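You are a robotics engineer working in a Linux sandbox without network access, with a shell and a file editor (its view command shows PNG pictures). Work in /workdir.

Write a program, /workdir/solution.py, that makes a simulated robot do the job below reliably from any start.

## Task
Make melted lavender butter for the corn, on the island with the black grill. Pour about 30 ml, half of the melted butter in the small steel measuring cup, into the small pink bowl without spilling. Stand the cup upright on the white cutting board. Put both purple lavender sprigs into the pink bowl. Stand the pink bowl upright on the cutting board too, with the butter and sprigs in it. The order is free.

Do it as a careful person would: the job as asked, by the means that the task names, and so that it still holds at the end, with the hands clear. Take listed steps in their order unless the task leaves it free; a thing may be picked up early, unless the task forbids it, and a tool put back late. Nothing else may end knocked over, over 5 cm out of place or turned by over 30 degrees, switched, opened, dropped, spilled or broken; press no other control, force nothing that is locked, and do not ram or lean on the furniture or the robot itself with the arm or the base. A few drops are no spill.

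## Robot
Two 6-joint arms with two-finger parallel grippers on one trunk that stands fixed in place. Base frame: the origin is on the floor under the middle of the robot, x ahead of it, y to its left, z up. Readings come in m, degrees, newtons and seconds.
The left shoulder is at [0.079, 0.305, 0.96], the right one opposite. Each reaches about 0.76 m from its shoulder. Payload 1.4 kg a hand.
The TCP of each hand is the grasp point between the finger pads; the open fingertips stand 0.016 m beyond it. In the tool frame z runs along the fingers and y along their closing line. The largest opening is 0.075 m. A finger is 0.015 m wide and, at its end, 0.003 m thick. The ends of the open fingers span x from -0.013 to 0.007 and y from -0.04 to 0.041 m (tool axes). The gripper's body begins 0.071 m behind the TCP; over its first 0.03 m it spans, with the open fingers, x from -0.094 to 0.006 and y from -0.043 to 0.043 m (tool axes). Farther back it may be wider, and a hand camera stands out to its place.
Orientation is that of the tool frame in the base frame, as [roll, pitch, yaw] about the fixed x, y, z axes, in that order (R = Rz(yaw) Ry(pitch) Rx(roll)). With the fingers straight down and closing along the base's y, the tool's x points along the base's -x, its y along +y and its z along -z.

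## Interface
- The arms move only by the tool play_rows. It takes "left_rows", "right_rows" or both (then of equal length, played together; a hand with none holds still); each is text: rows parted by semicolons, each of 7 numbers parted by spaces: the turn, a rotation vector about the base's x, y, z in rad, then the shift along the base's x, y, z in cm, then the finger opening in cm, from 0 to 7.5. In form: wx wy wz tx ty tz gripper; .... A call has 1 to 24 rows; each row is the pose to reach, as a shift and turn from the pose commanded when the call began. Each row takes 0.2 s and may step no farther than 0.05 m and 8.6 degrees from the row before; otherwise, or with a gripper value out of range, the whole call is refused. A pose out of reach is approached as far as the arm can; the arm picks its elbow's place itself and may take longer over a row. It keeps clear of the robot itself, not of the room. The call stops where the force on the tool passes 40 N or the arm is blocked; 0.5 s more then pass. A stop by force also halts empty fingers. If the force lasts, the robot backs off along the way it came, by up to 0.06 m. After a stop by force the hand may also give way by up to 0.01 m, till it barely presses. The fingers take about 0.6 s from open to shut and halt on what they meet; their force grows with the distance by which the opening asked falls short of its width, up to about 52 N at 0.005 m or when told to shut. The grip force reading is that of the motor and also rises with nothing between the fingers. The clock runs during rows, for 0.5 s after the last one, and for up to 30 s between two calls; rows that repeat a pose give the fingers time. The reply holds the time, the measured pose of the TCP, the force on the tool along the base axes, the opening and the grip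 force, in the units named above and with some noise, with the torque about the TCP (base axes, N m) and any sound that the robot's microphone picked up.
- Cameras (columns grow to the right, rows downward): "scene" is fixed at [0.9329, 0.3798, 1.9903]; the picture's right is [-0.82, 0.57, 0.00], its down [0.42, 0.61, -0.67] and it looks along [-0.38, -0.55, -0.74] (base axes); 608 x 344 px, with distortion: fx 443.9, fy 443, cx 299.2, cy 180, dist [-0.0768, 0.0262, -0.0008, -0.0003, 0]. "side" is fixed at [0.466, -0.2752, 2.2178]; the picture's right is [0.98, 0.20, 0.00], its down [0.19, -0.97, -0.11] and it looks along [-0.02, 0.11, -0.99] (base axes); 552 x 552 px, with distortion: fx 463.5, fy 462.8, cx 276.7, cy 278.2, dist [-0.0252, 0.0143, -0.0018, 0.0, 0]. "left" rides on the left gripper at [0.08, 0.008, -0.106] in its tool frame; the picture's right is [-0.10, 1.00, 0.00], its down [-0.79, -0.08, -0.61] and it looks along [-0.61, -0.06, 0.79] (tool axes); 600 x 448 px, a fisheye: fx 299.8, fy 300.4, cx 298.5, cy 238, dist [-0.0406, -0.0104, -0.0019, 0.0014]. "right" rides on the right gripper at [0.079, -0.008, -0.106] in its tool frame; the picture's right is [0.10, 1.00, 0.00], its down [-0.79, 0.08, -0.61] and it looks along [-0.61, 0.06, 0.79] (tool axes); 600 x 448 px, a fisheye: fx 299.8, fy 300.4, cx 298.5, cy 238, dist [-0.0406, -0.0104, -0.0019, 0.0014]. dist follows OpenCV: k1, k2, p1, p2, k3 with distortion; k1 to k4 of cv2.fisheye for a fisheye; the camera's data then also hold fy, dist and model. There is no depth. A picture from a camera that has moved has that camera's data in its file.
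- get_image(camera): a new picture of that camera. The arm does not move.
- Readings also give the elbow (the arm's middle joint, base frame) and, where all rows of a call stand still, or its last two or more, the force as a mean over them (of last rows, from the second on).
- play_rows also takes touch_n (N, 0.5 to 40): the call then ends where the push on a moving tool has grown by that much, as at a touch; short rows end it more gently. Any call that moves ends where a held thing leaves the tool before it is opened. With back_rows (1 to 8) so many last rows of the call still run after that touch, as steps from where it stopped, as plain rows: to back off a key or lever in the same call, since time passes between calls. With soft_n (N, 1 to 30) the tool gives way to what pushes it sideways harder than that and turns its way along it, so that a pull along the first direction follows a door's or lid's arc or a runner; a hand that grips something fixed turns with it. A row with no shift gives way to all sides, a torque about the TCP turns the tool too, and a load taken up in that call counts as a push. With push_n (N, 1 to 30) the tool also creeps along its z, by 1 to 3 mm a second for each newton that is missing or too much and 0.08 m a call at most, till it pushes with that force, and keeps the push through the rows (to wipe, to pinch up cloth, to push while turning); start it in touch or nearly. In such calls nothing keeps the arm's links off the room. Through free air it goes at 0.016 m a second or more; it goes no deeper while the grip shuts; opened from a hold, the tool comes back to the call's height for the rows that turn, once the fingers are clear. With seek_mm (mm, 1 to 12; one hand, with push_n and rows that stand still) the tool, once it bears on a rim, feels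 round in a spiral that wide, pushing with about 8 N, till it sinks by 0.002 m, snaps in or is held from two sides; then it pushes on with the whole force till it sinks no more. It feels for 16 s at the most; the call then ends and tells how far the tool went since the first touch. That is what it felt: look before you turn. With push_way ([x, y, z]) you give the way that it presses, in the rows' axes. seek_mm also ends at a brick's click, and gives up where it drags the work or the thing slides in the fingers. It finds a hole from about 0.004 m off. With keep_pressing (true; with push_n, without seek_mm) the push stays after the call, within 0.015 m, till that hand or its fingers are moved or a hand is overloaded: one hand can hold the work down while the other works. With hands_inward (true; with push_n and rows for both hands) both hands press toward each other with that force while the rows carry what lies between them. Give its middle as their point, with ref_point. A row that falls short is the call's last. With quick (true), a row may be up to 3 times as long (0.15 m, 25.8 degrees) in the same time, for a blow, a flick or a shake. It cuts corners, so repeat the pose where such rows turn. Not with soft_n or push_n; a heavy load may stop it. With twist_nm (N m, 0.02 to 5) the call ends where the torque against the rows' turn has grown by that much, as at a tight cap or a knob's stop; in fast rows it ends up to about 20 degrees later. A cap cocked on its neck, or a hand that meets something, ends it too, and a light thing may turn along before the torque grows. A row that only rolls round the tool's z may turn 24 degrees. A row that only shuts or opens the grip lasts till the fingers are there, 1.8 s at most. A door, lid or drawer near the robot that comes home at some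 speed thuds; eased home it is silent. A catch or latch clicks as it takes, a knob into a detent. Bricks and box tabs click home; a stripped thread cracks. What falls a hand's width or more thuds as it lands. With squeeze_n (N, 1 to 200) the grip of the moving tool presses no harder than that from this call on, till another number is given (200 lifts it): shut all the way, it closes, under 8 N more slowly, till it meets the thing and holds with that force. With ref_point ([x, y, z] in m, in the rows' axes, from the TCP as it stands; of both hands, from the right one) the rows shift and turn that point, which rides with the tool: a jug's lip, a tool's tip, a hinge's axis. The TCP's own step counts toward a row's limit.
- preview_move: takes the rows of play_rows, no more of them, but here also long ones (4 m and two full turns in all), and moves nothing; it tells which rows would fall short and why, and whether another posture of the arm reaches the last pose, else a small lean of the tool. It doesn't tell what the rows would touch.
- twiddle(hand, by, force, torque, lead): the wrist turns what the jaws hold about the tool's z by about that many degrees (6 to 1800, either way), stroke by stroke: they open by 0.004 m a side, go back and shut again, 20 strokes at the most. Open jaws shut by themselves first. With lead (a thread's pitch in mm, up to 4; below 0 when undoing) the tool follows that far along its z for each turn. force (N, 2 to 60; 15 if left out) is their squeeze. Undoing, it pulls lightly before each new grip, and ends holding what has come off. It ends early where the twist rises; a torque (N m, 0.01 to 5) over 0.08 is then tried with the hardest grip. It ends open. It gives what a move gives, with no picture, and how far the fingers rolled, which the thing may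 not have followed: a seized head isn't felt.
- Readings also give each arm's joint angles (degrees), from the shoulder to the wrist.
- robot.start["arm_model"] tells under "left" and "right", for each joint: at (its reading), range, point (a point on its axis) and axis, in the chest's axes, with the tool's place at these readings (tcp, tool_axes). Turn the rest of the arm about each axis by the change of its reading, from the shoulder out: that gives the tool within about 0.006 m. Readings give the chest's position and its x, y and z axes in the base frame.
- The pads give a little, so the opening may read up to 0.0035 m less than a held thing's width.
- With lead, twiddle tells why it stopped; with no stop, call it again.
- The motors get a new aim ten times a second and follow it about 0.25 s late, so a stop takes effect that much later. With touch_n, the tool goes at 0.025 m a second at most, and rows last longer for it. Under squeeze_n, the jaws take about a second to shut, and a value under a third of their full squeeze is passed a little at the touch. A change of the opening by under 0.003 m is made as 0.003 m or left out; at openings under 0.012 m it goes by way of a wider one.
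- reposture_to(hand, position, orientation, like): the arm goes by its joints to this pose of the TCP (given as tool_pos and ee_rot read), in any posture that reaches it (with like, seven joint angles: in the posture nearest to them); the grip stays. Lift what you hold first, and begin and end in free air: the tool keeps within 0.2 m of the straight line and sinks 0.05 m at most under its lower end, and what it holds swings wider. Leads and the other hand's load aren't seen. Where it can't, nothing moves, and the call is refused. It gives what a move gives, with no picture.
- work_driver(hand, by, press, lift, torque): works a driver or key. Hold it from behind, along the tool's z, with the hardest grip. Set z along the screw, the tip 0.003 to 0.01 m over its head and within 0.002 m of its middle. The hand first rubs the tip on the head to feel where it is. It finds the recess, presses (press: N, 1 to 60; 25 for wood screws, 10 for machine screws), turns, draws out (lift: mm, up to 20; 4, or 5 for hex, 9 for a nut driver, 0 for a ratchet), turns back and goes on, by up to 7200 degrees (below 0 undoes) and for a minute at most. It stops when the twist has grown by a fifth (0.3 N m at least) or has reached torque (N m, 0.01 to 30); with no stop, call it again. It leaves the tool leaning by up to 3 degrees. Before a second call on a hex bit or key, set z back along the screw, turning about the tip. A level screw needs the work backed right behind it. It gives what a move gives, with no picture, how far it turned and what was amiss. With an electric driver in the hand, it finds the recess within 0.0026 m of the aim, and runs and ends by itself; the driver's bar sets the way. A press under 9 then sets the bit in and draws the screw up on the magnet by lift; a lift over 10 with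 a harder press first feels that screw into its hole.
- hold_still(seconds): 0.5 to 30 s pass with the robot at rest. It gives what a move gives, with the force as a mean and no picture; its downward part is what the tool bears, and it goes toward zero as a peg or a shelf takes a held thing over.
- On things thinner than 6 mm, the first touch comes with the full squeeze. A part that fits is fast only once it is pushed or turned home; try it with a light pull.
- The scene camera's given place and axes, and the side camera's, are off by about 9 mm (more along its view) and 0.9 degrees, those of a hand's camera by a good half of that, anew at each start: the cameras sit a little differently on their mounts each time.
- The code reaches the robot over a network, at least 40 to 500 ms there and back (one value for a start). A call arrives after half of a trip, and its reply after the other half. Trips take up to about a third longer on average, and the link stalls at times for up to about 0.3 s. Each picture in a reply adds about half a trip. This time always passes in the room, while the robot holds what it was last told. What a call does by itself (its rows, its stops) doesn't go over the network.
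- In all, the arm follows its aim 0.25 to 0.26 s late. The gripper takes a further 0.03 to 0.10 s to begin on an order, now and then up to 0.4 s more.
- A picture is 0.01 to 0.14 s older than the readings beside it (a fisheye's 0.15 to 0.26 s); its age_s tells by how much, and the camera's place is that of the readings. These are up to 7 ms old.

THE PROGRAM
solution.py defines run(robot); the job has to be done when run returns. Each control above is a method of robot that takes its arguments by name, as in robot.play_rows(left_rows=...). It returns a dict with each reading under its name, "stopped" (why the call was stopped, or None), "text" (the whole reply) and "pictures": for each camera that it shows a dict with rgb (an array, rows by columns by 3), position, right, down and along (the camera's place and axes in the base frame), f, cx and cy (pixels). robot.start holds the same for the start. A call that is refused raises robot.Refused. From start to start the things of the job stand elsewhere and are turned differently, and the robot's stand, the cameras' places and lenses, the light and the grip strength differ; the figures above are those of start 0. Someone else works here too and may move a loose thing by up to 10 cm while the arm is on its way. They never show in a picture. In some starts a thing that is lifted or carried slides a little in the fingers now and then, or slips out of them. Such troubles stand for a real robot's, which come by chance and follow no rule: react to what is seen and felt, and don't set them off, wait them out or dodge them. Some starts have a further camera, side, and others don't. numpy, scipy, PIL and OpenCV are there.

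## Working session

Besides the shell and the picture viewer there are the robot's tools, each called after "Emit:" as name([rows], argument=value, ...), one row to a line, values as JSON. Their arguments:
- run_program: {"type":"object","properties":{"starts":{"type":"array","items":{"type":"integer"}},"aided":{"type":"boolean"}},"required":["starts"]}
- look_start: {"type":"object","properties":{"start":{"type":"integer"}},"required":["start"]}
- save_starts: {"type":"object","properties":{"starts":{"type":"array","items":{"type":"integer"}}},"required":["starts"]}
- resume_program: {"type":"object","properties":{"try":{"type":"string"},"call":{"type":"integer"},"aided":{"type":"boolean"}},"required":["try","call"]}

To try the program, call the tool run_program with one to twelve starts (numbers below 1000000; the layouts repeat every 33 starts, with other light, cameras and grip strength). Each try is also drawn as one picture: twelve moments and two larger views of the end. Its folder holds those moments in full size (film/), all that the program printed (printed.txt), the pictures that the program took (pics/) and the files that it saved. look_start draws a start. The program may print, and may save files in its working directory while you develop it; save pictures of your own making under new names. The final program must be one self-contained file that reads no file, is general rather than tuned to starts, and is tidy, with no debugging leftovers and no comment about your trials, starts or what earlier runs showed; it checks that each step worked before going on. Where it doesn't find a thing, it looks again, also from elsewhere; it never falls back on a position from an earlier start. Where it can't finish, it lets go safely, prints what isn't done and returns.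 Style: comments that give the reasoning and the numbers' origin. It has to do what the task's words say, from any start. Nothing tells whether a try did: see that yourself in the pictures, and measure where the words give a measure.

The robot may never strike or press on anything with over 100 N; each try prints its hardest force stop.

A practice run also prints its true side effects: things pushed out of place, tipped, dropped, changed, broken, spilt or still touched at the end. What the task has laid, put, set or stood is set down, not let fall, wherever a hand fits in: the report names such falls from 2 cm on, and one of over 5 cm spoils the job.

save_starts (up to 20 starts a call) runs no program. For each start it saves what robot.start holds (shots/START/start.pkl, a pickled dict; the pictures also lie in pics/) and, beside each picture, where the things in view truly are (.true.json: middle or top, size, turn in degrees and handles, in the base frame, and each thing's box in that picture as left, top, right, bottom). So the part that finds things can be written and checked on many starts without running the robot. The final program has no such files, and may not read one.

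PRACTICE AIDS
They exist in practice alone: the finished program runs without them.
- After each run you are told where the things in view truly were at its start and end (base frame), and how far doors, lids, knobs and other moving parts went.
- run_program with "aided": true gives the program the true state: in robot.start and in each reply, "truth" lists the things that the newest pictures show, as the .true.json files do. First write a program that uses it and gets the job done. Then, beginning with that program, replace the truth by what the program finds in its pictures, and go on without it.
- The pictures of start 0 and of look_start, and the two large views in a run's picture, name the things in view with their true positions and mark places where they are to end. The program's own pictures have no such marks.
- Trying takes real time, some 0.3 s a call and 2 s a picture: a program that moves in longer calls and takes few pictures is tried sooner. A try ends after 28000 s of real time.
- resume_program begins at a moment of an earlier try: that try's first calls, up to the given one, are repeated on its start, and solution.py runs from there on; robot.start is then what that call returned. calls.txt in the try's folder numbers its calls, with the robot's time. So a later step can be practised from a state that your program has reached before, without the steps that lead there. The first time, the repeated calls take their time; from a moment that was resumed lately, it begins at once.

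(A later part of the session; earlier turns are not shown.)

Emit:
run_program(starts=[219,220,221,222,223,225,226,227,228,229,230])

```text
start 219: the program ran to its end; ended at 365 s after 189 calls; force stops 0; side effects: none; picture: runs/026_start219/film.png
truly, at the start (base frame, m): measuring cup middle [0.464, -0.463, 0.946], turned -163.0 degrees; small bowl middle [0.487, -0.149, 0.957], turned -177.0 degrees; cutting board top [0.716, -0.402, 0.924], turned 90.0 degrees; lavender sprig middle [0.331, -0.136, 0.924], turned -20.0 degrees; pink bowl top [0.487, -0.149, 0.927], turned -177.0 degrees; lavender sprig middle [0.394, -0.206, 0.924], turned 94.0 degrees; teaspoon middle [0.325, -0.333, 0.928], turned -83.0 degrees; electric grill cord middle [0.449, 0.534, 0.93]; corn cob middle [0.428, 0.098, 1.077], turned -90.0 degrees; jar cap middle [0.525, -0.609, 1.032], turned 117.0 degrees; lavender jar middle [0.525, -0.609, 0.976], turned 117.0 degrees; dish towel middle [0.449, -0.704, 0.938], its own corners [[0.524, -0.667, 0.934], [0.523, -0.738, 0.927], [0.542, -0.737, 0.939], [0.554, -0.69, 0.926]], 20% lying open; corn cob middle [0.504, 0.126, 1.076], turned 90.0 degrees; chicken thigh middle [0.603, 0.218, 1.066]; grill plate middle [0.542, 0.128, 1.048], turned 90.0 degrees; electric grill plug middle [0.4, 0.733, 1.015], turned 0.0 degrees
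truly, at the end (base frame, m): measuring cup middle [0.603, -0.423, 0.95], turned 162.0 degrees; small bowl middle [0.649, -0.223, 0.961], turned 121.0 degrees; cutting board top [0.716, -0.402, 0.924], turned 90.0 degrees; lavender sprig middle [0.65, -0.222, 0.964], turned -89.0 degrees; pink bowl top [0.649, -0.223, 0.931], turned 121.0 degrees; lavender sprig middle [0.661, -0.236, 0.966], turned 86.0 degrees; chicken drumstick middle [0.579, 0.046, 1.066]; chicken thigh middle [0.652, 0.041, 1.065]; electric grill cord middle [0.449, 0.534, 0.93]; corn cob middle [0.504, 0.126, 1.076], turned 90.0 degrees; corn cob middle [0.428, 0.098, 1.077], turned -90.0 degrees; grill plate middle [0.542, 0.128, 1.048], turned 90.0 degrees; electric grill middle [0.542, 0.128, 0.98], turned 90.0 degrees; chicken drumstick middle [0.659, 0.152, 1.066]; teaspoon middle [0.325, -0.333, 0.928], turned -83.0 degrees; cutting board middle [0.716, -0.402, 0.922], turned 89.0 degrees

start 220: the program ran to its end; ended at 424 s after 199 calls; force stops 0; side effects: none; picture: runs/026_start220/film.png
truly, at the start (base frame, m): measuring cup middle [0.461, -0.446, 0.946], turned 134.0 degrees; small bowl middle [0.484, -0.242, 0.957], turned 90.0 degrees; cutting board top [0.716, -0.452, 0.924], turned 90.0 degrees; lavender sprig middle [0.345, -0.171, 0.924], turned -163.0 degrees; pink bowl top [0.484, -0.242, 0.927], turned 90.0 degrees; lavender sprig middle [0.344, -0.257, 0.924], turned -153.0 degrees; teaspoon middle [0.325, -0.383, 0.928], turned -83.0 degrees; electric grill cord middle [0.449, 0.484, 0.93]; corn cob middle [0.428, 0.048, 1.077], turned -90.0 degrees; corn cob middle [0.504, 0.076, 1.076], turned 90.0 degrees; grill plate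 middle [0.542, 0.078, 1.048], turned 90.0 degrees; chicken thigh middle [0.603, 0.168, 1.066]; electric grill middle [0.542, 0.078, 0.98], turned 90.0 degrees; jar cap middle [0.525, -0.659, 1.032], turned 117.0 degrees; lavender jar middle [0.525, -0.659, 0.976], turned 117.0 degrees; dish towel middle [0.449, -0.754, 0.938], its own corners [[0.524, -0.717, 0.934], [0.523, -0.788, 0.927], [0.542, -0.787, 0.939], [0.554, -0.74, 0.926]], 20% lying open
truly, at the end (base frame, m): measuring cup middle [0.626, -0.229, 0.95], turned 107.0 degrees; small bowl middle [0.654, -0.42, 0.961], turned 70.0 degrees; cutting board top [0.716, -0.452, 0.924], turned 90.0 degrees; lavender sprig middle [0.667, -0.424, 0.967], turned 155.0 degrees; pink bowl top [0.654, -0.42, 0.931], turned 70.0 degrees; lavender sprig middle [0.659, -0.415, 0.969], turned -115.0 degrees; cutting board middle [0.716, -0.452, 0.922], turned 89.0 degrees; jar cap middle [0.525, -0.659, 1.032], turned 117.0 degrees; teaspoon middle [0.325, -0.383, 0.928], turned -83.0 degrees; electric grill plug middle [0.4, 0.683, 1.015], turned 0.0 degrees; lavender jar middle [0.525, -0.659, 0.976], turned 117.0 degrees; chicken drumstick middle [0.579, -0.004, 1.066]; chicken thigh middle [0.652, -0.009, 1.065]; electric grill cord middle [0.449, 0.484, 0.93]; corn cob middle [0.504, 0.076, 1.076], turned 90.0 degrees; grill plate middle [0.542, 0.078, 1.048], turned 90.0 degrees
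truly, parts that move: left island drawer slides from 0 (shut) to 370 (open) mm: 0 at the start, 0 to 0 on the way, 0 at the end

start 221: the program ran to its end; ended at 452 s after 200 calls; force stops 0; side effects: none; picture: runs/026_start221/film.png
truly, at the start (base frame, m): measuring cup middle [0.437, -0.209, 0.946], turned -71.0 degrees; small bowl middle [0.484, 0.008, 0.957], turned 90.0 degrees; cutting board top [0.716, -0.202, 0.924], turned 90.0 degrees; lavender sprig middle [0.387, 0.104, 0.924], turned -178.0 degrees; pink bowl top [0.484, 0.008, 0.927], turned 90.0 degrees; lavender sprig middle [0.334, 0.023, 0.924], turned -170.0 degrees; dish towel middle [0.449, -0.504, 0.938], its own corners [[0.524, -0.467, 0.934], [0.523, -0.538, 0.927], [0.542, -0.537, 0.939], [0.554, -0.49, 0.926]], 20% lying open; corn cob middle [0.428, 0.298, 1.077], turned -90.0 degrees; jar cap middle [0.525, -0.409, 1.032], turned 117.0 degrees; lavender jar middle [0.525, -0.409, 0.976], turned 117.0 degrees; corn cob middle [0.504, 0.326, 1.076], turned 90.0 degrees; grill plate middle [0.542, 0.328, 1.048], turned 90.0 degrees; electric grill middle [0.542, 0.328, 0.98], turned 90.0 degrees; electric grill cord middle [0.449, 0.734, 0.93]; chicken thigh middle [0.603, 0.418, 1.066]; teaspoon middle [0.325, -0.133, 0.928], turned -83.0 degrees
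truly, at the end (base frame, m): measuring cup middle [0.618, -0.323, 0.95], turned -179.0 degrees; small bowl middle [0.665, -0.172, 0.961], turned 86.0 degrees; cutting board top [0.716, -0.202, 0.924], turned 90.0 degrees; lavender sprig middle [0.657, -0.166, 0.968], turned -79.0 degrees; pink bowl top [0.665, -0.172, 0.931], turned 86.0 degrees; lavender sprig middle [0.668, -0.17, 0.966], turned 174.0 degrees; cutting board middle [0.716, -0.202, 0.922], turned 89.0 degrees; jar cap middle [0.525, -0.409, 1.032], turned 117.0 degrees; lavender jar middle [0.525, -0.409, 0.976], turned 117.0 degrees; teaspoon middle [0.325, -0.133, 0.928], turned -83.0 degrees; chicken drumstick middle [0.579, 0.246, 1.066]; chicken thigh middle [0.652, 0.241, 1.065]; large mug middle [0.626, -0.56, 0.982], turned -54.0 degrees; dish towel middle [0.449, -0.504, 0.938], its own corners [[0.524, -0.467, 0.934], [0.523, -0.538, 0.927], [0.542, -0.537, 0.939], [0.554, -0.49, 0.926]], 20% lying open; corn cob middle [0.428, 0.298, 1.077], turned -90.0 degrees

start 222: the program ran to its end; ended at 395 s after 188 calls; force stops 0; side effects: none; picture: runs/026_start222/film.png
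truly, at the start (base frame, m): measuring cup middle [0.504, -0.39, 0.946], turned -75.0 degrees; small bowl middle [0.484, -0.192, 0.957], turned 90.0 degrees; cutting board top [0.716, -0.402, 0.924], turned 90.0 degrees; lavender sprig middle [0.339, -0.113, 0.924], turned 4.0 degrees; pink bowl top [0.484, -0.192, 0.927], turned 90.0 degrees; lavender sprig middle [0.336, -0.157, 0.924], turned 3.0 degrees; teaspoon middle [0.325, -0.333, 0.928], turned -83.0 degrees; electric grill cord middle [0.449, 0.534, 0.93]; corn cob middle [0.428, 0.098, 1.077], turned -90.0 degrees; jar cap middle [0.525, -0.609, 1.032], turned 117.0 degrees; lavender jar middle [0.525, -0.609, 0.976], turned 117.0 degrees; dish towel middle [0.449, -0.704, 0.938], its own corners [[0.524, -0.667, 0.934], [0.523, -0.738, 0.927], [0.542, -0.737, 0.939], [0.554, -0.69, 0.926]], 20% lying open; corn cob middle [0.504, 0.126, 1.076], turned 90.0 degrees; chicken thigh middle [0.603, 0.218, 1.066]; grill plate middle [0.542, 0.128, 1.048], turned 90.0 degrees; electric grill plug middle [0.4, 0.733, 1.015], turned 0.0 degrees
truly, at the end (base frame, m): measuring cup middle [0.66, -0.493, 0.95], turned -46.0 degrees; small bowl middle [0.651, -0.284, 0.961], turned 54.0 degrees; cutting board top [0.716, -0.402, 0.924], turned 90.0 degrees; lavender sprig middle [0.654, -0.295, 0.971], turned 88.0 degrees; pink bowl top [0.651, -0.284, 0.931], turned 54.0 degrees; lavender sprig middle [0.645, -0.291, 0.964], turned -34.0 degrees; electric grill cord middle [0.449, 0.534, 0.93]; chicken drumstick middle [0.579, 0.046, 1.066]; chicken thigh middle [0.652, 0.041, 1.065]; cutting board middle [0.716, -0.402, 0.922], turned 89.0 degrees; teaspoon middle [0.325, -0.333, 0.928], turned -83.0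 degrees; corn cob middle [0.428, 0.098, 1.077], turned -90.0 degrees; corn cob middle [0.504, 0.126, 1.076], turned 90.0 degrees; chicken thigh middle [0.603, 0.218, 1.066]; grill plate middle [0.542, 0.128, 1.048], turned 90.0 degrees; electric grill plug middle [0.4, 0.733, 1.015], turned 0.0 degrees

start 223: the program ran to its end; ended at 398 s after 188 calls; force stops 0; side effects: none; picture: runs/026_start223/film.png
truly, at the start (base frame, m): measuring cup middle [0.434, -0.393, 0.946], turned 92.0 degrees; small bowl middle [0.484, -0.192, 0.957], turned 90.0 degrees; cutting board top [0.716, -0.402, 0.924], turned 90.0 degrees; lavender sprig middle [0.329, -0.102, 0.924], turned 11.0 degrees; pink bowl top [0.484, -0.192, 0.927], turned 90.0 degrees; lavender sprig middle [0.334, -0.195, 0.924], turned 9.0 degrees; teaspoon middle [0.325, -0.333, 0.928], turned -83.0 degrees; electric grill cord middle [0.449, 0.534, 0.93]; corn cob middle [0.428, 0.098, 1.077], turned -90.0 degrees; jar cap middle [0.525, -0.609, 1.032], turned 117.0 degrees; lavender jar middle [0.525, -0.609, 0.976], turned 117.0 degrees; corn cob middle [0.504, 0.126, 1.076], turned 90.0 degrees; dish towel middle [0.449, -0.704, 0.938], its own corners [[0.524, -0.667, 0.934], [0.523, -0.738, 0.927], [0.542, -0.737, 0.939], [0.554, -0.69, 0.926]], 20% lying open; chicken thigh middle [0.603, 0.218, 1.066]; grill plate middle [0.542, 0.128, 1.048], turned 90.0 degrees; electric grill plug middle [0.4, 0.733, 1.015], turned 0.0 degrees
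truly, at the end (base frame, m): measuring cup middle [0.61, -0.443, 0.95], turned 151.0 degrees; small bowl middle [0.673, -0.258, 0.961], turned 82.0 degrees; cutting board top [0.716, -0.402, 0.924], turned 90.0 degrees; lavender sprig middle [0.672, -0.269, 0.967], turned -44.0 degrees; pink bowl top [0.673, -0.258, 0.931], turned 82.0 degrees; lavender sprig middle [0.674, -0.269, 0.97], turned 95.0 degrees; electric grill cord middle [0.449, 0.534, 0.93]; cutting board middle [0.716, -0.402, 0.922], turned 89.0 degrees; chicken thigh middle [0.652, 0.041, 1.065]; chicken drumstick middle [0.579, 0.046, 1.066]; corn cob middle [0.428, 0.098, 1.077], turned -90.0 degrees; corn cob middle [0.504, 0.126, 1.076], turned 90.0 degrees; chicken thigh middle [0.603, 0.218, 1.066]; grill plate middle [0.542, 0.128, 1.048], turned 90.0 degrees; electric grill plug middle [0.4, 0.733, 1.015], turned 0.0 degrees; electric grill middle [0.542, 0.128, 0.98], turned 90.0 degrees

start 225: the program ran to its end; ended at 410 s after 208 calls; force stops 0; side effects: none; picture: runs/026_start225/film.png
truly, at the start (base frame, m): measuring cup middle [0.521, -0.139, 0.946], turned -32.0 degrees; small bowl middle [0.534, 0.058, 0.957], turned 90.0 degrees; cutting board top [0.766, -0.152, 0.924], turned 90.0 degrees; lavender sprig middle [0.443, 0.171, 0.924], turned 0.0 degrees; pink bowl top [0.534, 0.058, 0.927], turned 90.0 degrees; lavender sprig middle [0.397, 0.088, 0.924], turned 40.0 degrees; corn cob middle [0.478, 0.348, 1.077], turned -90.0 degrees; corn cob middle [0.554, 0.376, 1.076], turned 90.0 degrees; dish towel middle [0.499, -0.454, 0.938], its own corners [[0.574, -0.417, 0.934], [0.573, -0.488, 0.927], [0.592, -0.487, 0.939], [0.604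, -0.44, 0.926]], 20% lying open; grill plate middle [0.592, 0.378, 1.048], turned 90.0 degrees; electric grill middle [0.592, 0.378, 0.98], turned 90.0 degrees; chicken drumstick middle [0.629, 0.296, 1.066]; jar cap middle [0.575, -0.359, 1.032], turned 117.0 degrees; lavender jar middle [0.575, -0.359, 0.976], turned 117.0 degrees; teaspoon middle [0.375, -0.083, 0.928], turned -83.0 degrees; chicken thigh middle [0.653, 0.468, 1.066]
truly, at the end (base frame, m): measuring cup middle [0.729, -0.073, 0.95], turned 14.0 degrees; small bowl middle [0.712, -0.197, 0.961], turned 30.0 degrees; cutting board top [0.766, -0.152, 0.924], turned 90.0 degrees; lavender sprig middle [0.705, -0.184, 0.966], turned -13.0 degrees; pink bowl top [0.712, -0.197, 0.931], turned 30.0 degrees; lavender sprig middle [0.718, -0.202, 0.964], turned -45.0 degrees; jar cap middle [0.575, -0.359, 1.032], turned 117.0 degrees; cutting board middle [0.766, -0.152, 0.922], turned 89.0 degrees; lavender jar middle [0.575, -0.359, 0.976], turned 117.0 degrees; large mug middle [0.676, -0.51, 0.982], turned -54.0 degrees; dish towel middle [0.499, -0.454, 0.938], its own corners [[0.574, -0.417, 0.934], [0.573, -0.488, 0.927], [0.592, -0.487, 0.939], [0.604, -0.44, 0.926]], 20% lying open; teaspoon middle [0.375, -0.083, 0.928], turned -83.0 degrees; rubber spatula middle [1.071, -0.2, 0.924], turned -180.0 degrees

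start 226: the program ran to its end; ended at 408 s after 184 calls; force stops 0; side effects: none; picture: runs/026_start226/film.png
truly, at the start (base frame, m): measuring cup middle [0.442, -0.53, 0.946], turned -99.0 degrees; small bowl middle [0.484, -0.242, 0.957], turned 90.0 degrees; cutting board top [0.716, -0.452, 0.924], turned 90.0 degrees; lavender sprig middle [0.326, -0.182, 0.924], turned -172.0 degrees; pink bowl top [0.484, -0.242, 0.927], turned 90.0 degrees; lavender sprig middle [0.363, -0.21, 0.924], turned -180.0 degrees; teaspoon middle [0.325, -0.383, 0.928], turned -83.0 degrees; electric grill cord middle [0.449, 0.484, 0.93]; corn cob middle [0.428, 0.048, 1.077], turned -90.0 degrees; corn cob middle [0.504, 0.076, 1.076], turned 90.0 degrees; grill plate middle [0.542, 0.078, 1.048], turned 90.0 degrees; chicken thigh middle [0.603, 0.168, 1.066]; electric grill middle [0.542, 0.078, 0.98], turned 90.0 degrees; jar cap middle [0.525, -0.659, 1.032], turned 117.0 degrees; lavender jar middle [0.525, -0.659, 0.976], turned 117.0 degrees; tongs middle [0.647, 0.385, 0.935], turned -170.0 degrees
truly, at the end (base frame, m): measuring cup middle [0.591, -0.498, 0.95], turned -162.0 degrees; small bowl middle [0.65, -0.27, 0.961], turned 87.0 degrees; cutting board top [0.716, -0.452, 0.924], turned 90.0 degrees; lavender sprig middle [0.657, -0.273, 0.966], turned -128.0 degrees; pink bowl top [0.65, -0.27, 0.931], turned 87.0 degrees; lavender sprig middle [0.648, -0.282, 0.968], turned 87.0 degrees; chicken drumstick middle [0.579, -0.004, 1.066]; chicken thigh middle [0.652, -0.009, 1.065]; electric grill cord middle [0.449, 0.484, 0.93]; corn cob middle [0.428, 0.048, 1.077], turned -90.0 degrees; corn cob middle [0.504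, 0.076, 1.076], turned 90.0 degrees; grill plate middle [0.542, 0.078, 1.048], turned 90.0 degrees; teaspoon middle [0.325, -0.383, 0.928], turned -83.0 degrees; cutting board middle [0.716, -0.452, 0.922], turned 89.0 degrees; chicken thigh middle [0.603, 0.168, 1.066]; electric grill middle [0.542, 0.078, 0.98], turned 90.0 degrees

start 227: the program ran to its end; ended at 388 s after 192 calls; force stops 0; side effects: none; picture: runs/026_start227/film.png
truly, at the start (base frame, m): measuring cup middle [0.496, -0.538, 0.946], turned -77.0 degrees; small bowl middle [0.484, -0.292, 0.957], turned 90.0 degrees; cutting board top [0.716, -0.502, 0.924], turned 90.0 degrees; lavender sprig middle [0.345, -0.222, 0.924], turned 14.0 degrees; pink bowl top [0.484, -0.292, 0.927], turned 90.0 degrees; lavender sprig middle [0.363, -0.26, 0.924], turned -180.0 degrees; teaspoon middle [0.325, -0.433, 0.928], turned -83.0 degrees; electric grill cord middle [0.449, 0.434, 0.93]; corn cob middle [0.428, -0.002, 1.077], turned -90.0 degrees; electric grill plug middle [0.4, 0.633, 1.015], turned 0.0 degrees; corn cob middle [0.504, 0.026, 1.076], turned 90.0 degrees; chicken thigh middle [0.603, 0.118, 1.066]; grill plate middle [0.542, 0.028, 1.048], turned 90.0 degrees; tongs middle [0.647, 0.335, 0.935], turned -170.0 degrees; electric grill middle [0.542, 0.028, 0.98], turned 90.0 degrees; jar cap middle [0.525, -0.709, 1.032], turned 117.0 degrees
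truly, at the end (base frame, m): measuring cup middle [0.647, -0.635, 0.95], turned -82.0 degrees; small bowl middle [0.658, -0.322, 0.961], turned 56.0 degrees; cutting board top [0.716, -0.502, 0.924], turned 90.0 degrees; lavender sprig middle [0.652, -0.326, 0.964], turned -37.0 degrees; pink bowl top [0.658, -0.322, 0.931], turned 56.0 degrees; lavender sprig middle [0.664, -0.323, 0.966], turned 146.0 degrees; cutting board middle [0.716, -0.502, 0.922], turned 89.0 degrees; electric grill cord middle [0.449, 0.434, 0.93]; chicken thigh middle [0.652, -0.059, 1.065]; corn cob middle [0.428, -0.002, 1.077], turned -90.0 degrees; chicken drumstick middle [0.579, -0.054, 1.066]; teaspoon middle [0.325, -0.433, 0.928], turned -83.0 degrees; electric grill plug middle [0.4, 0.633, 1.015], turned 0.0 degrees; corn cob middle [0.504, 0.026, 1.076], turned 90.0 degrees; chicken thigh middle [0.603, 0.118, 1.066]; jar cap middle [0.525, -0.709, 1.032], turned 117.0 degrees

start 228: the program ran to its end; ended at 450 s after 229 calls; force stops 1, the hardest at 40 N; side effects: none; picture: runs/026_start228/film.png
truly, at the start (base frame, m): measuring cup middle [0.45, -0.481, 0.946], turned 64.0 degrees; small bowl middle [0.484, -0.242, 0.957], turned 90.0 degrees; cutting board top [0.716, -0.452, 0.924], turned 90.0 degrees; lavender sprig middle [0.327, -0.155, 0.924], turned -180.0 degrees; pink bowl top [0.484, -0.242, 0.927], turned 90.0 degrees; lavender sprig middle [0.332, -0.228, 0.924], turned 138.0 degrees; teaspoon middle [0.325, -0.383, 0.928], turned -83.0 degrees; electric grill cord middle [0.449, 0.484, 0.93]; corn cob middle [0.428, 0.048, 1.077], turned -90.0 degrees; corn cob middle [0.504, 0.076, 1.076], turned 90.0 degrees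; grill plate middle [0.542, 0.078, 1.048], turned 90.0 degrees; chicken thigh middle [0.603, 0.168, 1.066]; electric grill middle [0.542, 0.078, 0.98], turned 90.0 degrees; jar cap middle [0.525, -0.659, 1.032], turned 117.0 degrees; lavender jar middle [0.525, -0.659, 0.976], turned 117.0 degrees; tongs middle [0.647, 0.385, 0.935], turned -170.0 degrees
truly, at the end (base frame, m): measuring cup middle [0.613, -0.433, 0.95], turned 153.0 degrees; small bowl middle [0.665, -0.301, 0.961], turned 27.0 degrees; cutting board top [0.716, -0.452, 0.924], turned 90.0 degrees; lavender sprig middle [0.666, -0.291, 0.972], turned -104.0 degrees; pink bowl top [0.665, -0.301, 0.931], turned 27.0 degrees; lavender sprig middle [0.671, -0.298, 0.964], turned 112.0 degrees; cutting board middle [0.716, -0.452, 0.922], turned 89.0 degrees; electric grill cord middle [0.449, 0.484, 0.93]; corn cob middle [0.428, 0.048, 1.077], turned -90.0 degrees; chicken thigh middle [0.652, -0.009, 1.065]; chicken drumstick middle [0.579, -0.004, 1.066]; corn cob middle [0.504, 0.076, 1.076], turned 90.0 degrees; grill plate middle [0.542, 0.078, 1.048], turned 90.0 degrees; chicken thigh middle [0.603, 0.168, 1.066]; electric grill middle [0.542, 0.078, 0.98], turned 90.0 degrees; tongs middle [0.647, 0.385, 0.935], turned -170.0 degrees
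Could not put the sprigs into the bowl yet: the fingers hold nothing.
Could not put the sprigs into the bowl yet: the arm was stopped: stopped in row 1 (right hand): the force on the tool passed its limit at 40 N (the readings are from after the stop); the commanded pose is now the measured one.

start 229: the program ran to its end; ended at 439 s after 200 calls; force stops 0; side effects: none; picture: runs/026_start229/film.png
truly, at the start (base frame, m): measuring cup middle [0.468, -0.285, 0.946], turned -118.0 degrees; small bowl middle [0.483, -0.054, 0.957], turned 4.0 degrees; cutting board top [0.716, -0.302, 0.924], turned 90.0 degrees; lavender sprig middle [0.31, -0.042, 0.924], turned -62.0 degrees; pink bowl top [0.483, -0.054, 0.927], turned 4.0 degrees; lavender sprig middle [0.373, -0.179, 0.924], turned 89.0 degrees; dish towel middle [0.449, -0.604, 0.938], its own corners [[0.524, -0.567, 0.934], [0.523, -0.638, 0.927], [0.542, -0.637, 0.939], [0.554, -0.59, 0.926]], 20% lying open; electric grill cord middle [0.449, 0.634, 0.93]; teaspoon middle [0.325, -0.233, 0.928], turned -83.0 degrees; jar cap middle [0.525, -0.509, 1.032], turned 117.0 degrees; lavender jar middle [0.525, -0.509, 0.976], turned 117.0 degrees; corn cob middle [0.428, 0.198, 1.077], turned -90.0 degrees; corn cob middle [0.504, 0.226, 1.076], turned 90.0 degrees; electric grill plug middle [0.4, 0.833, 1.015], turned 0.0 degrees; grill plate middle [0.542, 0.228, 1.048], turned 90.0 degrees; chicken thigh middle [0.603, 0.318, 1.066]
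truly, at the end (base frame, m): measuring cup middle [0.607, -0.403, 0.95], turned -164.0 degrees; small bowl middle [0.656, -0.242, 0.961], turned 0.0 degrees; cutting board top [0.716, -0.302, 0.924], turned 90.0 degrees; lavender sprig middle [0.667, -0.249, 0.963], turned -176.0 degrees; pink bowl top [0.656, -0.242, 0.931], turned 0.0 degrees; lavender sprig middle [0.654, -0.239, 0.962], turned 0.0 degrees; cutting board middle [0.716, -0.302, 0.922], turned 89.0 degrees; electric grill cord middle [0.449, 0.634, 0.93]; jar cap middle [0.525, -0.509, 1.032], turned 117.0 degrees; corn cob middle [0.428, 0.198, 1.077], turned -90.0 degrees; lavender jar middle [0.525, -0.509, 0.976], turned 117.0 degrees; corn cob middle [0.504, 0.226, 1.076], turned 90.0 degrees; chicken thigh middle [0.652, 0.141, 1.065]; rubber spatula middle [1.021, -0.35, 0.924], turned -180.0 degrees; chicken drumstick middle [0.579, 0.146, 1.066]; teaspoon middle [0.325, -0.233, 0.928], turned -83.0 degrees

start 230: the program ran to its end; ended at 366 s after 192 calls; force stops 0; side effects: none; picture: runs/026_start230/film.png
truly, at the start (base frame, m): measuring cup middle [0.453, 0.426, 0.946], turned -58.0 degrees; small bowl middle [0.484, 0.608, 0.957], turned 90.0 degrees; cutting board top [0.716, 0.398, 0.924], turned 90.0 degrees; lavender sprig middle [0.327, 0.698, 0.924], turned -169.0 degrees; pink bowl top [0.484, 0.608, 0.927], turned 90.0 degrees; lavender sprig middle [0.34, 0.617, 0.924], turned -44.0 degrees; teaspoon middle [0.325, 0.467, 0.928], turned -83.0 degrees; jar cap middle [0.525, 0.191, 1.032], turned 117.0 degrees; dish towel middle [0.449, 0.096, 0.938], its own corners [[0.524, 0.133, 0.934], [0.523, 0.062, 0.927], [0.542, 0.063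, 0.939], [0.554, 0.11, 0.926]], 20% lying open; lavender jar middle [0.525, 0.191, 0.976], turned 117.0 degrees; large mug middle [0.626, 0.04, 0.982], turned -54.0 degrees
truly, at the end (base frame, m): measuring cup middle [0.622, 0.298, 0.95], turned -167.0 degrees; small bowl middle [0.654, 0.49, 0.961], turned 96.0 degrees; cutting board top [0.716, 0.398, 0.924], turned 90.0 degrees; lavender sprig middle [0.654, 0.492, 0.963], turned -138.0 degrees; pink bowl top [0.654, 0.49, 0.931], turned 96.0 degrees; lavender sprig middle [0.655, 0.5, 0.971], turned -50.0 degrees; cutting board middle [0.716, 0.398, 0.922], turned 89.0 degrees; jar cap middle [0.525, 0.191, 1.032], turned 117.0 degrees; lavender jar middle [0.525, 0.191, 0.976], turned 117.0 degrees; teaspoon middle [0.325, 0.467, 0.928], turned -83.0 degrees; large mug middle [0.626, 0.04, 0.982], turned -54.0 degrees; dish towel middle [0.449, 0.096, 0.938], its own corners [[0.524, 0.133, 0.934], [0.523, 0.062, 0.927], [0.542, 0.063, 0.939], [0.554, 0.11, 0.926]], 20% lying open; rubber spatula middle [1.021, 0.35, 0.924], turned -180.0 degrees; chicken drumstick middle [0.579, 0.846, 1.066]; chicken thigh middle [0.652, 0.841, 1.065]
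truly, parts that move: left island drawer slides from 0 (shut) to 370 (open) mm: 0 at the start, 0 to 0 on the way, 0 at the end
```

```bash
cd /workdir; grep -v "meter\|pool" runs/026_start228/log.txt | cut -c1-330; grep -h "poured [0-9. ]*$" runs/026*/log.txt | cut -d']' -f2 | tr '\n' ';'; grep -c "not seen" runs/026*/log.txt | tr '\n' ' '
```

```text
[46s cpu 22 v7] calib True [-0.0836 -0.4698  0.372   2.4259  1.3671 -1.5142] [-0.0024 -0.0035  0.0068  0.1902 -0.1107 -0.4735] True 14
[91s cpu 48 v11] world [ 0.706  -0.4612 -1.    ] [0.534  0.0849 4.    ] [array([ 0.506 , -0.6612,  0.04  ,  1.05  ]), array([ 0.602 , -0.8132,  0.065 ,  1.05  ])] {'bowl': (array([ 0.4762, -0.2478,  0.92  ]), 0.0), 'cup': (array([ 0.42  , -0.5238,  0.92  ]), 62.0)} [(array([ 0.3246, -0.2351,  0.924 ]), 136.0), (array([ 0.3232, -
[91s cpu 48 v11] STEP pour
[126s cpu 49 v12] hover cup [-0.0004  0.0014  0.0047] -45.0 0.0118
[133s cpu 49 v12] at grasp [ 0.     -0.0001  0.0002]
[134s cpu 49 v12] width 0.0058
[138s cpu 49 v12] lifted [-0.002  -0.0076  1.      0.0008  0.0007  0.0291] 0.0054
[140s cpu 49 v12] pour 0.0204 150 -105
[150s cpu 51 v13] aim [ 0.0006 -0.0009  0.002 ]
[209s cpu 54 v22] place cup 0.0129 [ 0.631  -0.4598] 0.075
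[223s cpu 57 v22] stood [ 0.0199  0.003   0.9998 -0.0028  0.0001  0.0099] 0.0048
[241s cpu 61 v25] poured 29.2959 45.9701
[241s cpu 61 v25] STEP move_sprig
[250s cpu 66 v26] hover sprig [-0.0011  0.0008  0.    ] 0.0 0.0216 along skew pitch lean [-7.  0. 20. -0.] None
[260s cpu 66 v26] pressed [-0.0002  0.0002  0.0018]
[266s cpu 66 v26] width 0.0044
[273s cpu 67 v27] over bowl [ 0.0011 -0.0046 -0.0005] 0.018 0.0044
[286s cpu 68 v28] lines [1.     0.1145]
[286s cpu 68 v28] STEP move_sprig
[291s cpu 70 v29] hover sprig [ 0.006  -0.0015  0.    ] 0.0 0.0132 along skew pitch lean [-5.  0. 40. -0.] None
[299s cpu 70 v29] pressed [-0.0015 -0.0004  0.002 ]
[305s cpu 70 v29] width 0.0
[305s cpu 70 v29] TROUBLE the fingers hold nothing
[310s cpu 70 v29] STEP move_bowl
[313s cpu 71 v30] hover bowl [ 0.0001  0.0002 -0.    ] -105.0 0.0148
[320s cpu 71 v30] at grasp [ 0.0003 -0.0006 -0.0006]
[321s cpu 71 v30] width 0.0058
[327s cpu 71 v30] lifted [ 0.0004 -0.0039  1.      0.0006 -0.0001  0.0294] 0.0058
[327s cpu 71 v30] place bowl 0.022 [ 0.6486 -0.3101] 0.09
[344s cpu 71 v30] stood [-0.0055 -0.015   0.9999  0.0003  0.0012  0.0022] 0.0058
[350s cpu 72 v31] STEP move_sprig
[356s cpu 75 v32] hover sprig [-0.0154  0.0611  0.    ] 12.0 0.0221 along skew pitch lean [-5.  0. 40. -0.] None
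[362s cpu 76 v33] hover sprig [ 0.0022 -0.0009  0.    ] 0.0 0.0267 along skew pitch lean [-7.  0. 10. -0.] None
[369s cpu 76 v33] pressed [-0.0004  0.0004  0.0019]
[374s cpu 76 v33] TROUBLE the arm was stopped: stopped in row 1 (right hand): the force on the tool passed its limit at 40 N (the readings are from after the stop); the commanded pose is now the measured one
[378s cpu 76 v33] STEP move_sprig
[380s cpu 78 v34] hover sprig [-0.001 -0.001  0.   ] 0.0 0.0267 along skew pitch lean [-7.  0. 10. -0.] None
[388s cpu 78 v34] pressed [-0.0002 -0.0007  0.0018]
[394s cpu 78 v34] width 0.0058
[403s cpu 80 v35] over bowl [0.0009 0.0013 0.0027] 0.0142 0.0058
[420s cpu 80 v36] lines [1.     0.8311]
[420s cpu 80 v36] STEP inspect
[450s cpu 87 v41] lines [0.9452 0.7653]
[450s cpu 87 v41] inspect [ 0.706  -0.4612 -1.    ] {'cup': (array([ 0.639 , -0.4609,  0.9281]), 0.083), 'bowl': (array([ 0.6574, -0.3116,  0.9274]), 0.099)}
 poured 29.5835 46.054; poured 30.0 47.516; poured 29.5587 47.2712; poured 29.3677 32.106; poured 28.8136 44.9993; poured 29.1676 46.9964; poured 29.4285 43.3721; poured 28.6225 41.9875; poured 29.2959 45.9701; poured 29.3116 44.9439; poured 29.3718 31.9312;runs/026_start219/log.txt:0 runs/026_start220/log.txt:0 runs/026_start221/log.txt:0 runs/026_start222/log.txt:0 runs/026_start223/log.txt:0 runs/026_start225/log.txt:0 runs/026_start226/log.txt:0 runs/026_start227/log.txt:0 runs/026_start228/log.txt:0 runs/026_start229/log.txt:0 runs/026_start230/log.txt:0 
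```

View /workdir/runs/026_start228/film.png

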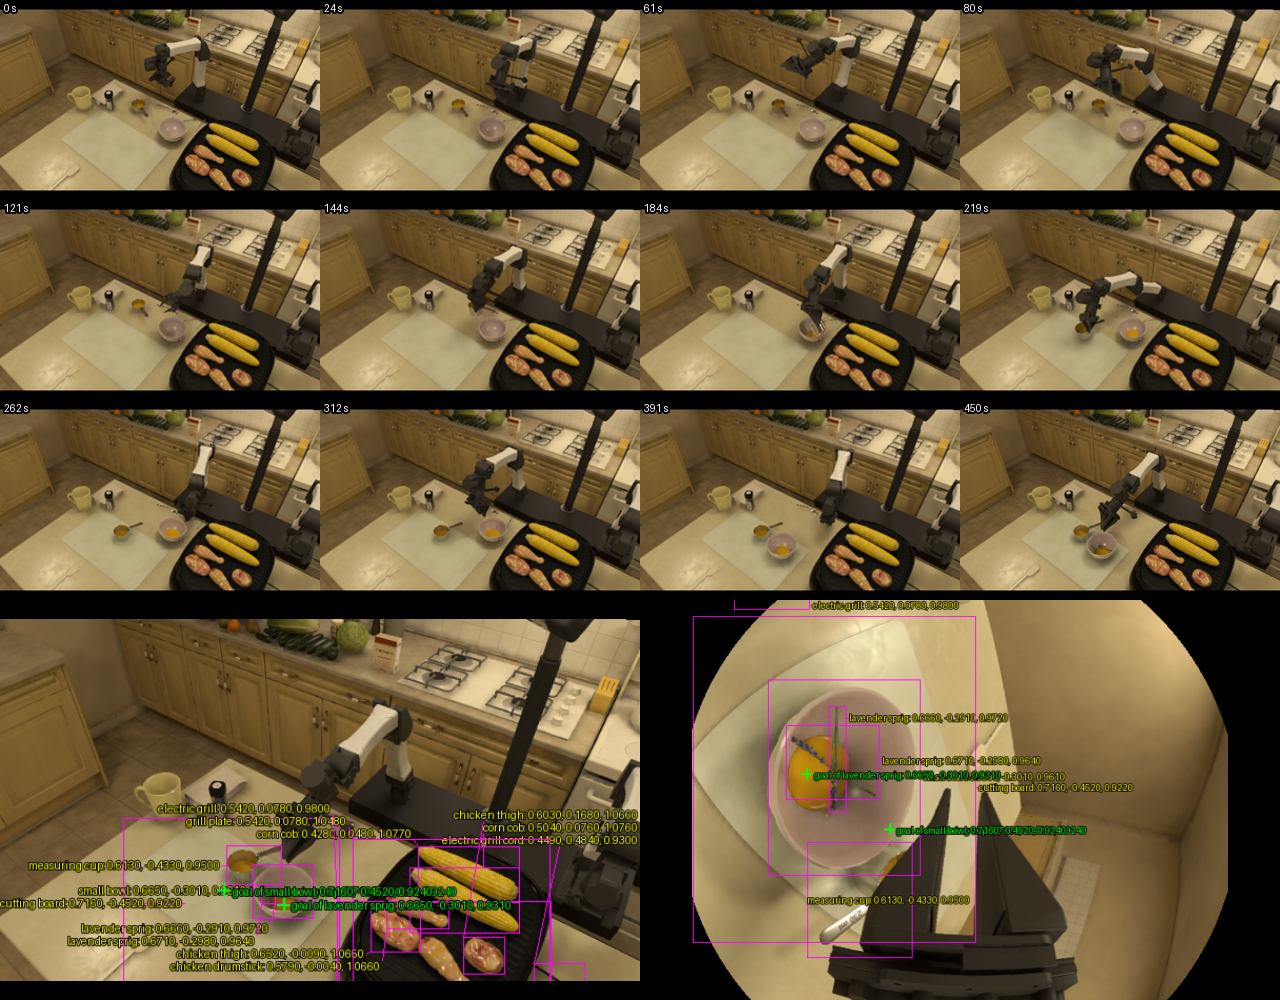

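```bash
cd /workdir/runs/026_start228; ls; awk 'NR>=178 && NR<=200' calls.txt | cut -c1-330
```

```text
calls.txt
film
film.png
log.txt
my_v000.pkl
my_v001.pkl
my_v002.pkl
my_v003.pkl
my_v004.pkl
my_v005.pkl
my_v006.pkl
my_v007.pkl
my_v008.pkl
my_v009.pkl
my_v010.pkl
my_v011.pkl
my_v012.pkl
my_v013.pkl
my_v014.pkl
my_v015.pkl
my_v016.pkl
my_v017.pkl
my_v018.pkl
my_v019.pkl
my_v020.pkl
my_v021.pkl
my_v022.pkl
my_v023.pkl
my_v024.pkl
my_v025.pkl
my_v026.pkl
my_v027.pkl
my_v028.pkl
my_v029.pkl
my_v030.pkl
my_v031.pkl
my_v032.pkl
my_v033.pkl
my_v034.pkl
my_v035.pkl
my_v036.pkl
my_v037.pkl
my_v038.pkl
my_v039.pkl
my_v040.pkl
pics
printed.txt
solution.py
178 361.7 s get_image
179 364.8 s play_rows
180 366.4 s play_rows
181 367.8 s play_rows
182 369.3 s play_rows
183 371.1 s play_rows
184 372.5 s play_rows
185 373.7 s play_rows
186 375.2 s play_rows
187 377.6 s play_rows
188 379.2 s play_rows
189 380.4 s hold_still
190 380.5 s get_image
191 383.6 s play_rows
192 385.5 s play_rows
193 386.9 s play_rows
194 388.4 s play_rows
195 391.1 s play_rows
196 392.5 s play_rows
197 394.0 s play_rows
198 396.0 s play_rows
199 397.1 s play_rows
200 401.9 s play_rows
```

```bash
cd /workdir; cat > solution.py <<'EOF'
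import numpy as np
def run(robot):
    def stay(n,g,**o):
        r=robot.play_rows(right_rows='; '.join(['0 0 0 0 0 0 %.2f'%g]*n),**o)
        print(g,o,np.round(r['right_tool_pos'],4),r['right_ft_force'],r['right_width'],r['stopped']); return r
    print(robot.start['right_tool_pos'],robot.start['right_ft_force'])
    P=dict(push_n=3,push_way=[0,0,-1])
    stay(4,2.8,**P); stay(4,2.8,**P); stay(3,1.3,squeeze_n=15); r=stay(4,1.3,**P); print(r['text']); r=stay(3,0,squeeze_n=15); print(r['text'])
EOF
```

```text
(no output)
```

Emit:
resume_program(try="026_start228", call=180)

```text
start 228: the program ran to its end; ended at 374 s after 5 calls; force stops 1, the hardest at 40 N; side effects: lavender sprig is still touched; picture: runs/027_start228/film.png
truly, at the start (base frame, m): measuring cup middle [0.45, -0.481, 0.946], turned 64.0 degrees; small bowl middle [0.484, -0.242, 0.957], turned 90.0 degrees; cutting board top [0.716, -0.452, 0.924], turned 90.0 degrees; lavender sprig middle [0.327, -0.155, 0.924], turned -180.0 degrees; pink bowl top [0.484, -0.242, 0.927], turned 90.0 degrees; lavender sprig middle [0.332, -0.228, 0.924], turned 138.0 degrees; teaspoon middle [0.325, -0.383, 0.928], turned -83.0 degrees; electric grill cord middle [0.449, 0.484, 0.93]; corn cob middle [0.428, 0.048, 1.077], turned -90.0 degrees; corn cob middle [0.504, 0.076, 1.076], turned 90.0 degrees; grill plate middle [0.542, 0.078, 1.048], turned 90.0 degrees; chicken thigh middle [0.603, 0.168, 1.066]; electric grill middle [0.542, 0.078, 0.98], turned 90.0 degrees; jar cap middle [0.525, -0.659, 1.032], turned 117.0 degrees; lavender jar middle [0.525, -0.659, 0.976], turned 117.0 degrees; tongs middle [0.647, 0.385, 0.935], turned -170.0 degrees
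truly, at the end (base frame, m): measuring cup middle [0.613, -0.433, 0.95], turned 153.0 degrees; small bowl middle [0.665, -0.301, 0.961], turned 27.0 degrees; cutting board top [0.716, -0.452, 0.924], turned 90.0 degrees; lavender sprig middle [0.35, -0.214, 0.924], turned -166.0 degrees; pink bowl top [0.665, -0.301, 0.931], turned 27.0 degrees; lavender sprig middle [0.668, -0.301, 0.965], turned 114.0 degrees; teaspoon middle [0.325, -0.383, 0.928], turned -83.0 degrees; electric grill cord middle [0.449, 0.484, 0.93]; corn cob middle [0.428, 0.048, 1.077], turned -90.0 degrees; corn cob middle [0.504, 0.076, 1.076], turned 90.0 degrees; grill plate middle [0.542, 0.078, 1.048], turned 90.0 degrees; chicken drumstick middle [0.579, -0.004, 1.066]; chicken thigh middle [0.603, 0.168, 1.066]; electric grill middle [0.542, 0.078, 0.98], turned 90.0 degrees; tongs middle [0.647, 0.385, 0.935], turned -170.0 degrees; chicken thigh middle [0.652, -0.009, 1.065]
[0.3578, -0.2104, 0.9505] [2.7, 0.7, 0.5]
2.8 {'push_n': 3, 'push_way': [0, 0, -1]} [ 0.3582 -0.2104  0.9416] [0.8, 0.6, 0.8] 0.0279 None
2.8 {'push_n': 3, 'push_way': [0, 0, -1]} [ 0.3577 -0.2101  0.9388] [4.5, 1.1, 6.7] 0.0275 None
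1.3 {'squeeze_n': 15} [ 0.3582 -0.2091  0.9388] [2.9, 1.6, 4.9] 0.0139 None
1.3 {'push_n': 3, 'push_way': [0, 0, -1]} [ 0.3582 -0.2091  0.9387] [2.7, 1.3, 6.4] 0.0139 None
t: 372.5
left_tool_pos: [0.3063, 0.298, 1.0331]
left_ee_rot: [-179.6, 0.2, 179.6]
left_ft_force: [-0.4, 0.8, 0.0]
left_mean force: [0.34, 0.05, 0.04]
left_torque: [0.0, -0.02, 0.02]
left_width: 0.0751
left_gripper_force: 0.1
left_joint angles: [0.2, 4.8, 0.0, 87.4, 87.5, 89.6, -0.2]
left_elbow: [0.1022, 0.3002, 1.223]
right_tool_pos: [0.3582, -0.2091, 0.9387]
right_ee_rot: [177.9, 13.0, -169.7]
right_ft_force: [2.7, 1.3, 6.4]
right_mean force: [2.76, 1.08, 6.17]
right_torque: [-0.06, 0.13, 0.0]
right_width: 0.0139
right_gripper_force: 1.1
right_joint angles: [15.8, 6.7, 0.0, 106.1, 54.1, 89.2, 5.3]
right_elbow: [0.109, -0.2862, 1.2219]
right joints allow a turn about the tool's z of: [120.0, -130.0]
chest position: [-0.0002, 0.0, 0.9599]
chest axes: [[1.0, 0.0, 0.0001], [0.0, 1.0, 0.0], [-0.0001, 0.0, 1.0]]
0 {'squeeze_n': 15} [ 0.36   -0.2087  0.943 ] [-0.1, 1.6, 1.9] 0.0 stopped in row 1 (right hand): the force on the tool passed its limit at 40 N (the readings are from after the stop); the commanded pose is now the measured one
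t: 373.7
left_tool_pos: [0.3063, 0.298, 1.0331]
left_ee_rot: [-179.6, 0.2, 179.6]
left_ft_force: [-0.8, -0.2, 0.8]
left_mean force: [-0.09, 0.03, -0.16]
left_torque: [0.0, 0.02, 0.02]
left_width: 0.0751
left_gripper_force: 0.1
left_joint angles: [0.2, 4.8, 0.0, 87.4, 87.5, 89.6, -0.2]
left_elbow: [0.1022, 0.3002, 1.223]
right_tool_pos: [0.36, -0.2087, 0.943]
right_ee_rot: [177.9, 14.1, -169.8]
right_ft_force: [-0.1, 1.6, 1.9]
right_mean force: [3.44, 1.03, 7.69]
right_torque: [0.02, 0.04, -0.03]
right_width: 0.0
right_gripper_force: 0.5
right_joint angles: [15.8, 5.9, 0.0, 106.0, 53.8, 89.3, 5.4]
right_elbow: [0.1061, -0.287, 1.2231]
right joints allow a turn about the tool's z of: [120.0, -130.0]
chest position: [-0.0001, 0.0, 0.9599]
chest axes: [[1.0, 0.0, 0.0], [0.0, 1.0, 0.0], [0.0, 0.0, 1.0]]
stops so far: 1, the hardest at 40 N
stopped in row 1 (right hand): the force on the tool passed its limit at 40 N (the readings are from after the stop); the commanded pose is now the measured one
```

```bash
cd /workdir; cat > solution.py <<'EOF'
import numpy as np
def run(robot):
    def stay(n,g,z=0,**o):
        r=robot.play_rows(right_rows='; '.join(['0 0 0 0 0 %.2f %.2f'%(z,g)]*n),**o)
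        print(g,z,o,np.round(r['right_tool_pos'],4),r['right_ft_force'],r['right_width'],r['right_gripper_force'],(r['stopped'] or '')[:30]); return r
    P=dict(push_n=3,push_way=[0,0,-1])
    stay(4,2.8,**P); stay(4,2.8,**P); stay(3,1.3,squeeze_n=15); r=stay(4,1.3,**P)
    for sq in (5,7,3,15,7,5):
        stay(5,0,squeeze_n=sq); stay(3,0); stay(3,1.3); stay(4,1.3,**P)
EOF
grep -h -A3 "hover sprig" runs/02[6]*/log.txt runs/017*/log.txt | grep "hover sprig\|width" | sed 's/.*lean//; s/.*\] width/ w/' | tr -d '\n' | sed 's/ \[/\n[/g' | sort -t' ' -k1,1 | column -c 200
```

```text
bash: column: command not found
```

Emit:
resume_program(try="026_start228", call=180)

```text
start 228: the program ran to its end; ended at 410 s after 28 calls; force stops 0; side effects: none; picture: runs/028_start228/film.png
truly, at the start (base frame, m): measuring cup middle [0.45, -0.481, 0.946], turned 64.0 degrees; small bowl middle [0.484, -0.242, 0.957], turned 90.0 degrees; cutting board top [0.716, -0.452, 0.924], turned 90.0 degrees; lavender sprig middle [0.327, -0.155, 0.924], turned -180.0 degrees; pink bowl top [0.484, -0.242, 0.927], turned 90.0 degrees; lavender sprig middle [0.332, -0.228, 0.924], turned 138.0 degrees; teaspoon middle [0.325, -0.383, 0.928], turned -83.0 degrees; electric grill cord middle [0.449, 0.484, 0.93]; corn cob middle [0.428, 0.048, 1.077], turned -90.0 degrees; corn cob middle [0.504, 0.076, 1.076], turned 90.0 degrees; grill plate middle [0.542, 0.078, 1.048], turned 90.0 degrees; chicken thigh middle [0.603, 0.168, 1.066]; electric grill middle [0.542, 0.078, 0.98], turned 90.0 degrees; jar cap middle [0.525, -0.659, 1.032], turned 117.0 degrees; lavender jar middle [0.525, -0.659, 0.976], turned 117.0 degrees; tongs middle [0.647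, 0.385, 0.935], turned -170.0 degrees
truly, at the end (base frame, m): measuring cup middle [0.613, -0.433, 0.95], turned 153.0 degrees; small bowl middle [0.665, -0.301, 0.961], turned 27.0 degrees; cutting board top [0.716, -0.452, 0.924], turned 90.0 degrees; lavender sprig middle [0.349, -0.215, 0.924], turned -167.0 degrees; pink bowl top [0.665, -0.301, 0.931], turned 27.0 degrees; lavender sprig middle [0.668, -0.301, 0.965], turned 114.0 degrees; teaspoon middle [0.325, -0.383, 0.928], turned -83.0 degrees; electric grill cord middle [0.449, 0.484, 0.93]; corn cob middle [0.428, 0.048, 1.077], turned -90.0 degrees; corn cob middle [0.504, 0.076, 1.076], turned 90.0 degrees; grill plate middle [0.542, 0.078, 1.048], turned 90.0 degrees; chicken thigh middle [0.603, 0.168, 1.066]; chicken drumstick middle [0.579, -0.004, 1.066]; electric grill middle [0.542, 0.078, 0.98], turned 90.0 degrees; tongs middle [0.647, 0.385, 0.935], turned -170.0 degrees; chicken thigh middle [0.652, -0.009, 1.065]
2.8 0 {'push_n': 3, 'push_way': [0, 0, -1]} [ 0.3582 -0.2104  0.9416] [0.7, 0.5, 0.8] 0.0279 0.1 
2.8 0 {'push_n': 3, 'push_way': [0, 0, -1]} [ 0.3577 -0.2101  0.9388] [4.5, 1.1, 6.7] 0.0275 0.1 
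1.3 0 {'squeeze_n': 15} [ 0.3582 -0.2091  0.9388] [2.9, 1.6, 4.9] 0.0139 2.0 
1.3 0 {'push_n': 3, 'push_way': [0, 0, -1]} [ 0.3582 -0.2091  0.9387] [2.7, 1.3, 6.4] 0.0139 1.1 
0 0 {'squeeze_n': 5} [ 0.3584 -0.2089  0.9388] [2.6, 1.2, 6.3] 0.0061 7.6 
0 0 {} [ 0.3584 -0.2089  0.9388] [3.1, 2.0, 5.0] 0.0061 7.5 
1.3 0 {} [ 0.3587 -0.2096  0.9388] [1.4, 1.1, 3.9] 0.0133 0.3 
1.3 0 {'push_n': 3, 'push_way': [0, 0, -1]} [ 0.3587 -0.2094  0.9387] [2.8, 0.9, 6.6] 0.0133 0.0 
0 0 {'squeeze_n': 7} [ 0.3586 -0.2086  0.9386] [-0.3, 0.7, 5.3] 0.0065 6.3 
0 0 {} [ 0.3586 -0.2086  0.9386] [1.0, 0.3, 5.6] 0.0065 6.1 
1.3 0 {} [ 0.3591 -0.2102  0.9385] [-1.0, 0.1, 4.6] 0.0133 0.0 
1.3 0 {'push_n': 3, 'push_way': [0, 0, -1]} [ 0.3591 -0.2102  0.9385] [1.2, 0.9, 5.9] 0.0133 0.1 
0 0 {'squeeze_n': 3} [ 0.3588 -0.2089  0.9385] [1.7, 1.3, 6.2] 0.0037 6.4 
0 0 {} [ 0.3588 -0.2089  0.9385] [1.4, 0.5, 7.0] 0.0037 6.2 
1.3 0 {} [ 0.3593 -0.2098  0.9385] [1.3, 1.2, 5.3] 0.0133 1.3 
1.3 0 {'push_n': 3, 'push_way': [0, 0, -1]} [ 0.3593 -0.2096  0.9384] [0.8, 0.8, 6.5] 0.0133 1.3 
0 0 {'squeeze_n': 15} [ 0.3597 -0.2095  0.9386] [2.4, 1.4, 6.5] 0.0034 19.1 
0 0 {} [ 0.3597 -0.2095  0.9386] [1.2, 0.7, 6.2] 0.0034 18.3 
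1.3 0 {} [ 0.36   -0.211   0.9385] [0.3, -0.8, 5.5] 0.0133 0.1 
1.3 0 {'push_n': 3, 'push_way': [0, 0, -1]} [ 0.36   -0.2107  0.9385] [1.0, 0.8, 7.0] 0.0133 0.2 
0 0 {'squeeze_n': 7} [ 0.3601 -0.2097  0.9385] [-0.9, 0.8, 5.7] 0.0037 9.1 
0 0 {} [ 0.3601 -0.2097  0.9385] [-0.9, 0.5, 5.8] 0.0037 9.4 
1.3 0 {} [ 0.3599 -0.2094  0.9393] [0.6, 0.6, 0.9] 0.0126 0.1 
1.3 0 {'push_n': 3, 'push_way': [0, 0, -1]} [ 0.3596 -0.2095  0.9384] [0.5, 0.0, 6.3] 0.0126 0.1 
0 0 {'squeeze_n': 5} [ 0.3596 -0.2083  0.9384] [1.2, 0.3, 7.2] 0.0041 3.9 
0 0 {} [ 0.3596 -0.2083  0.9384] [0.3, -0.6, 6.9] 0.0041 3.2 
1.3 0 {} [ 0.3603 -0.2112  0.9385] [0.0, -0.1, 6.5] 0.0133 0.0 
1.3 0 {'push_n': 3, 'push_way': [0, 0, -1]} [ 0.3603 -0.2111  0.9385] [-1.8, -1.9, 5.7] 0.0133 0.1
```

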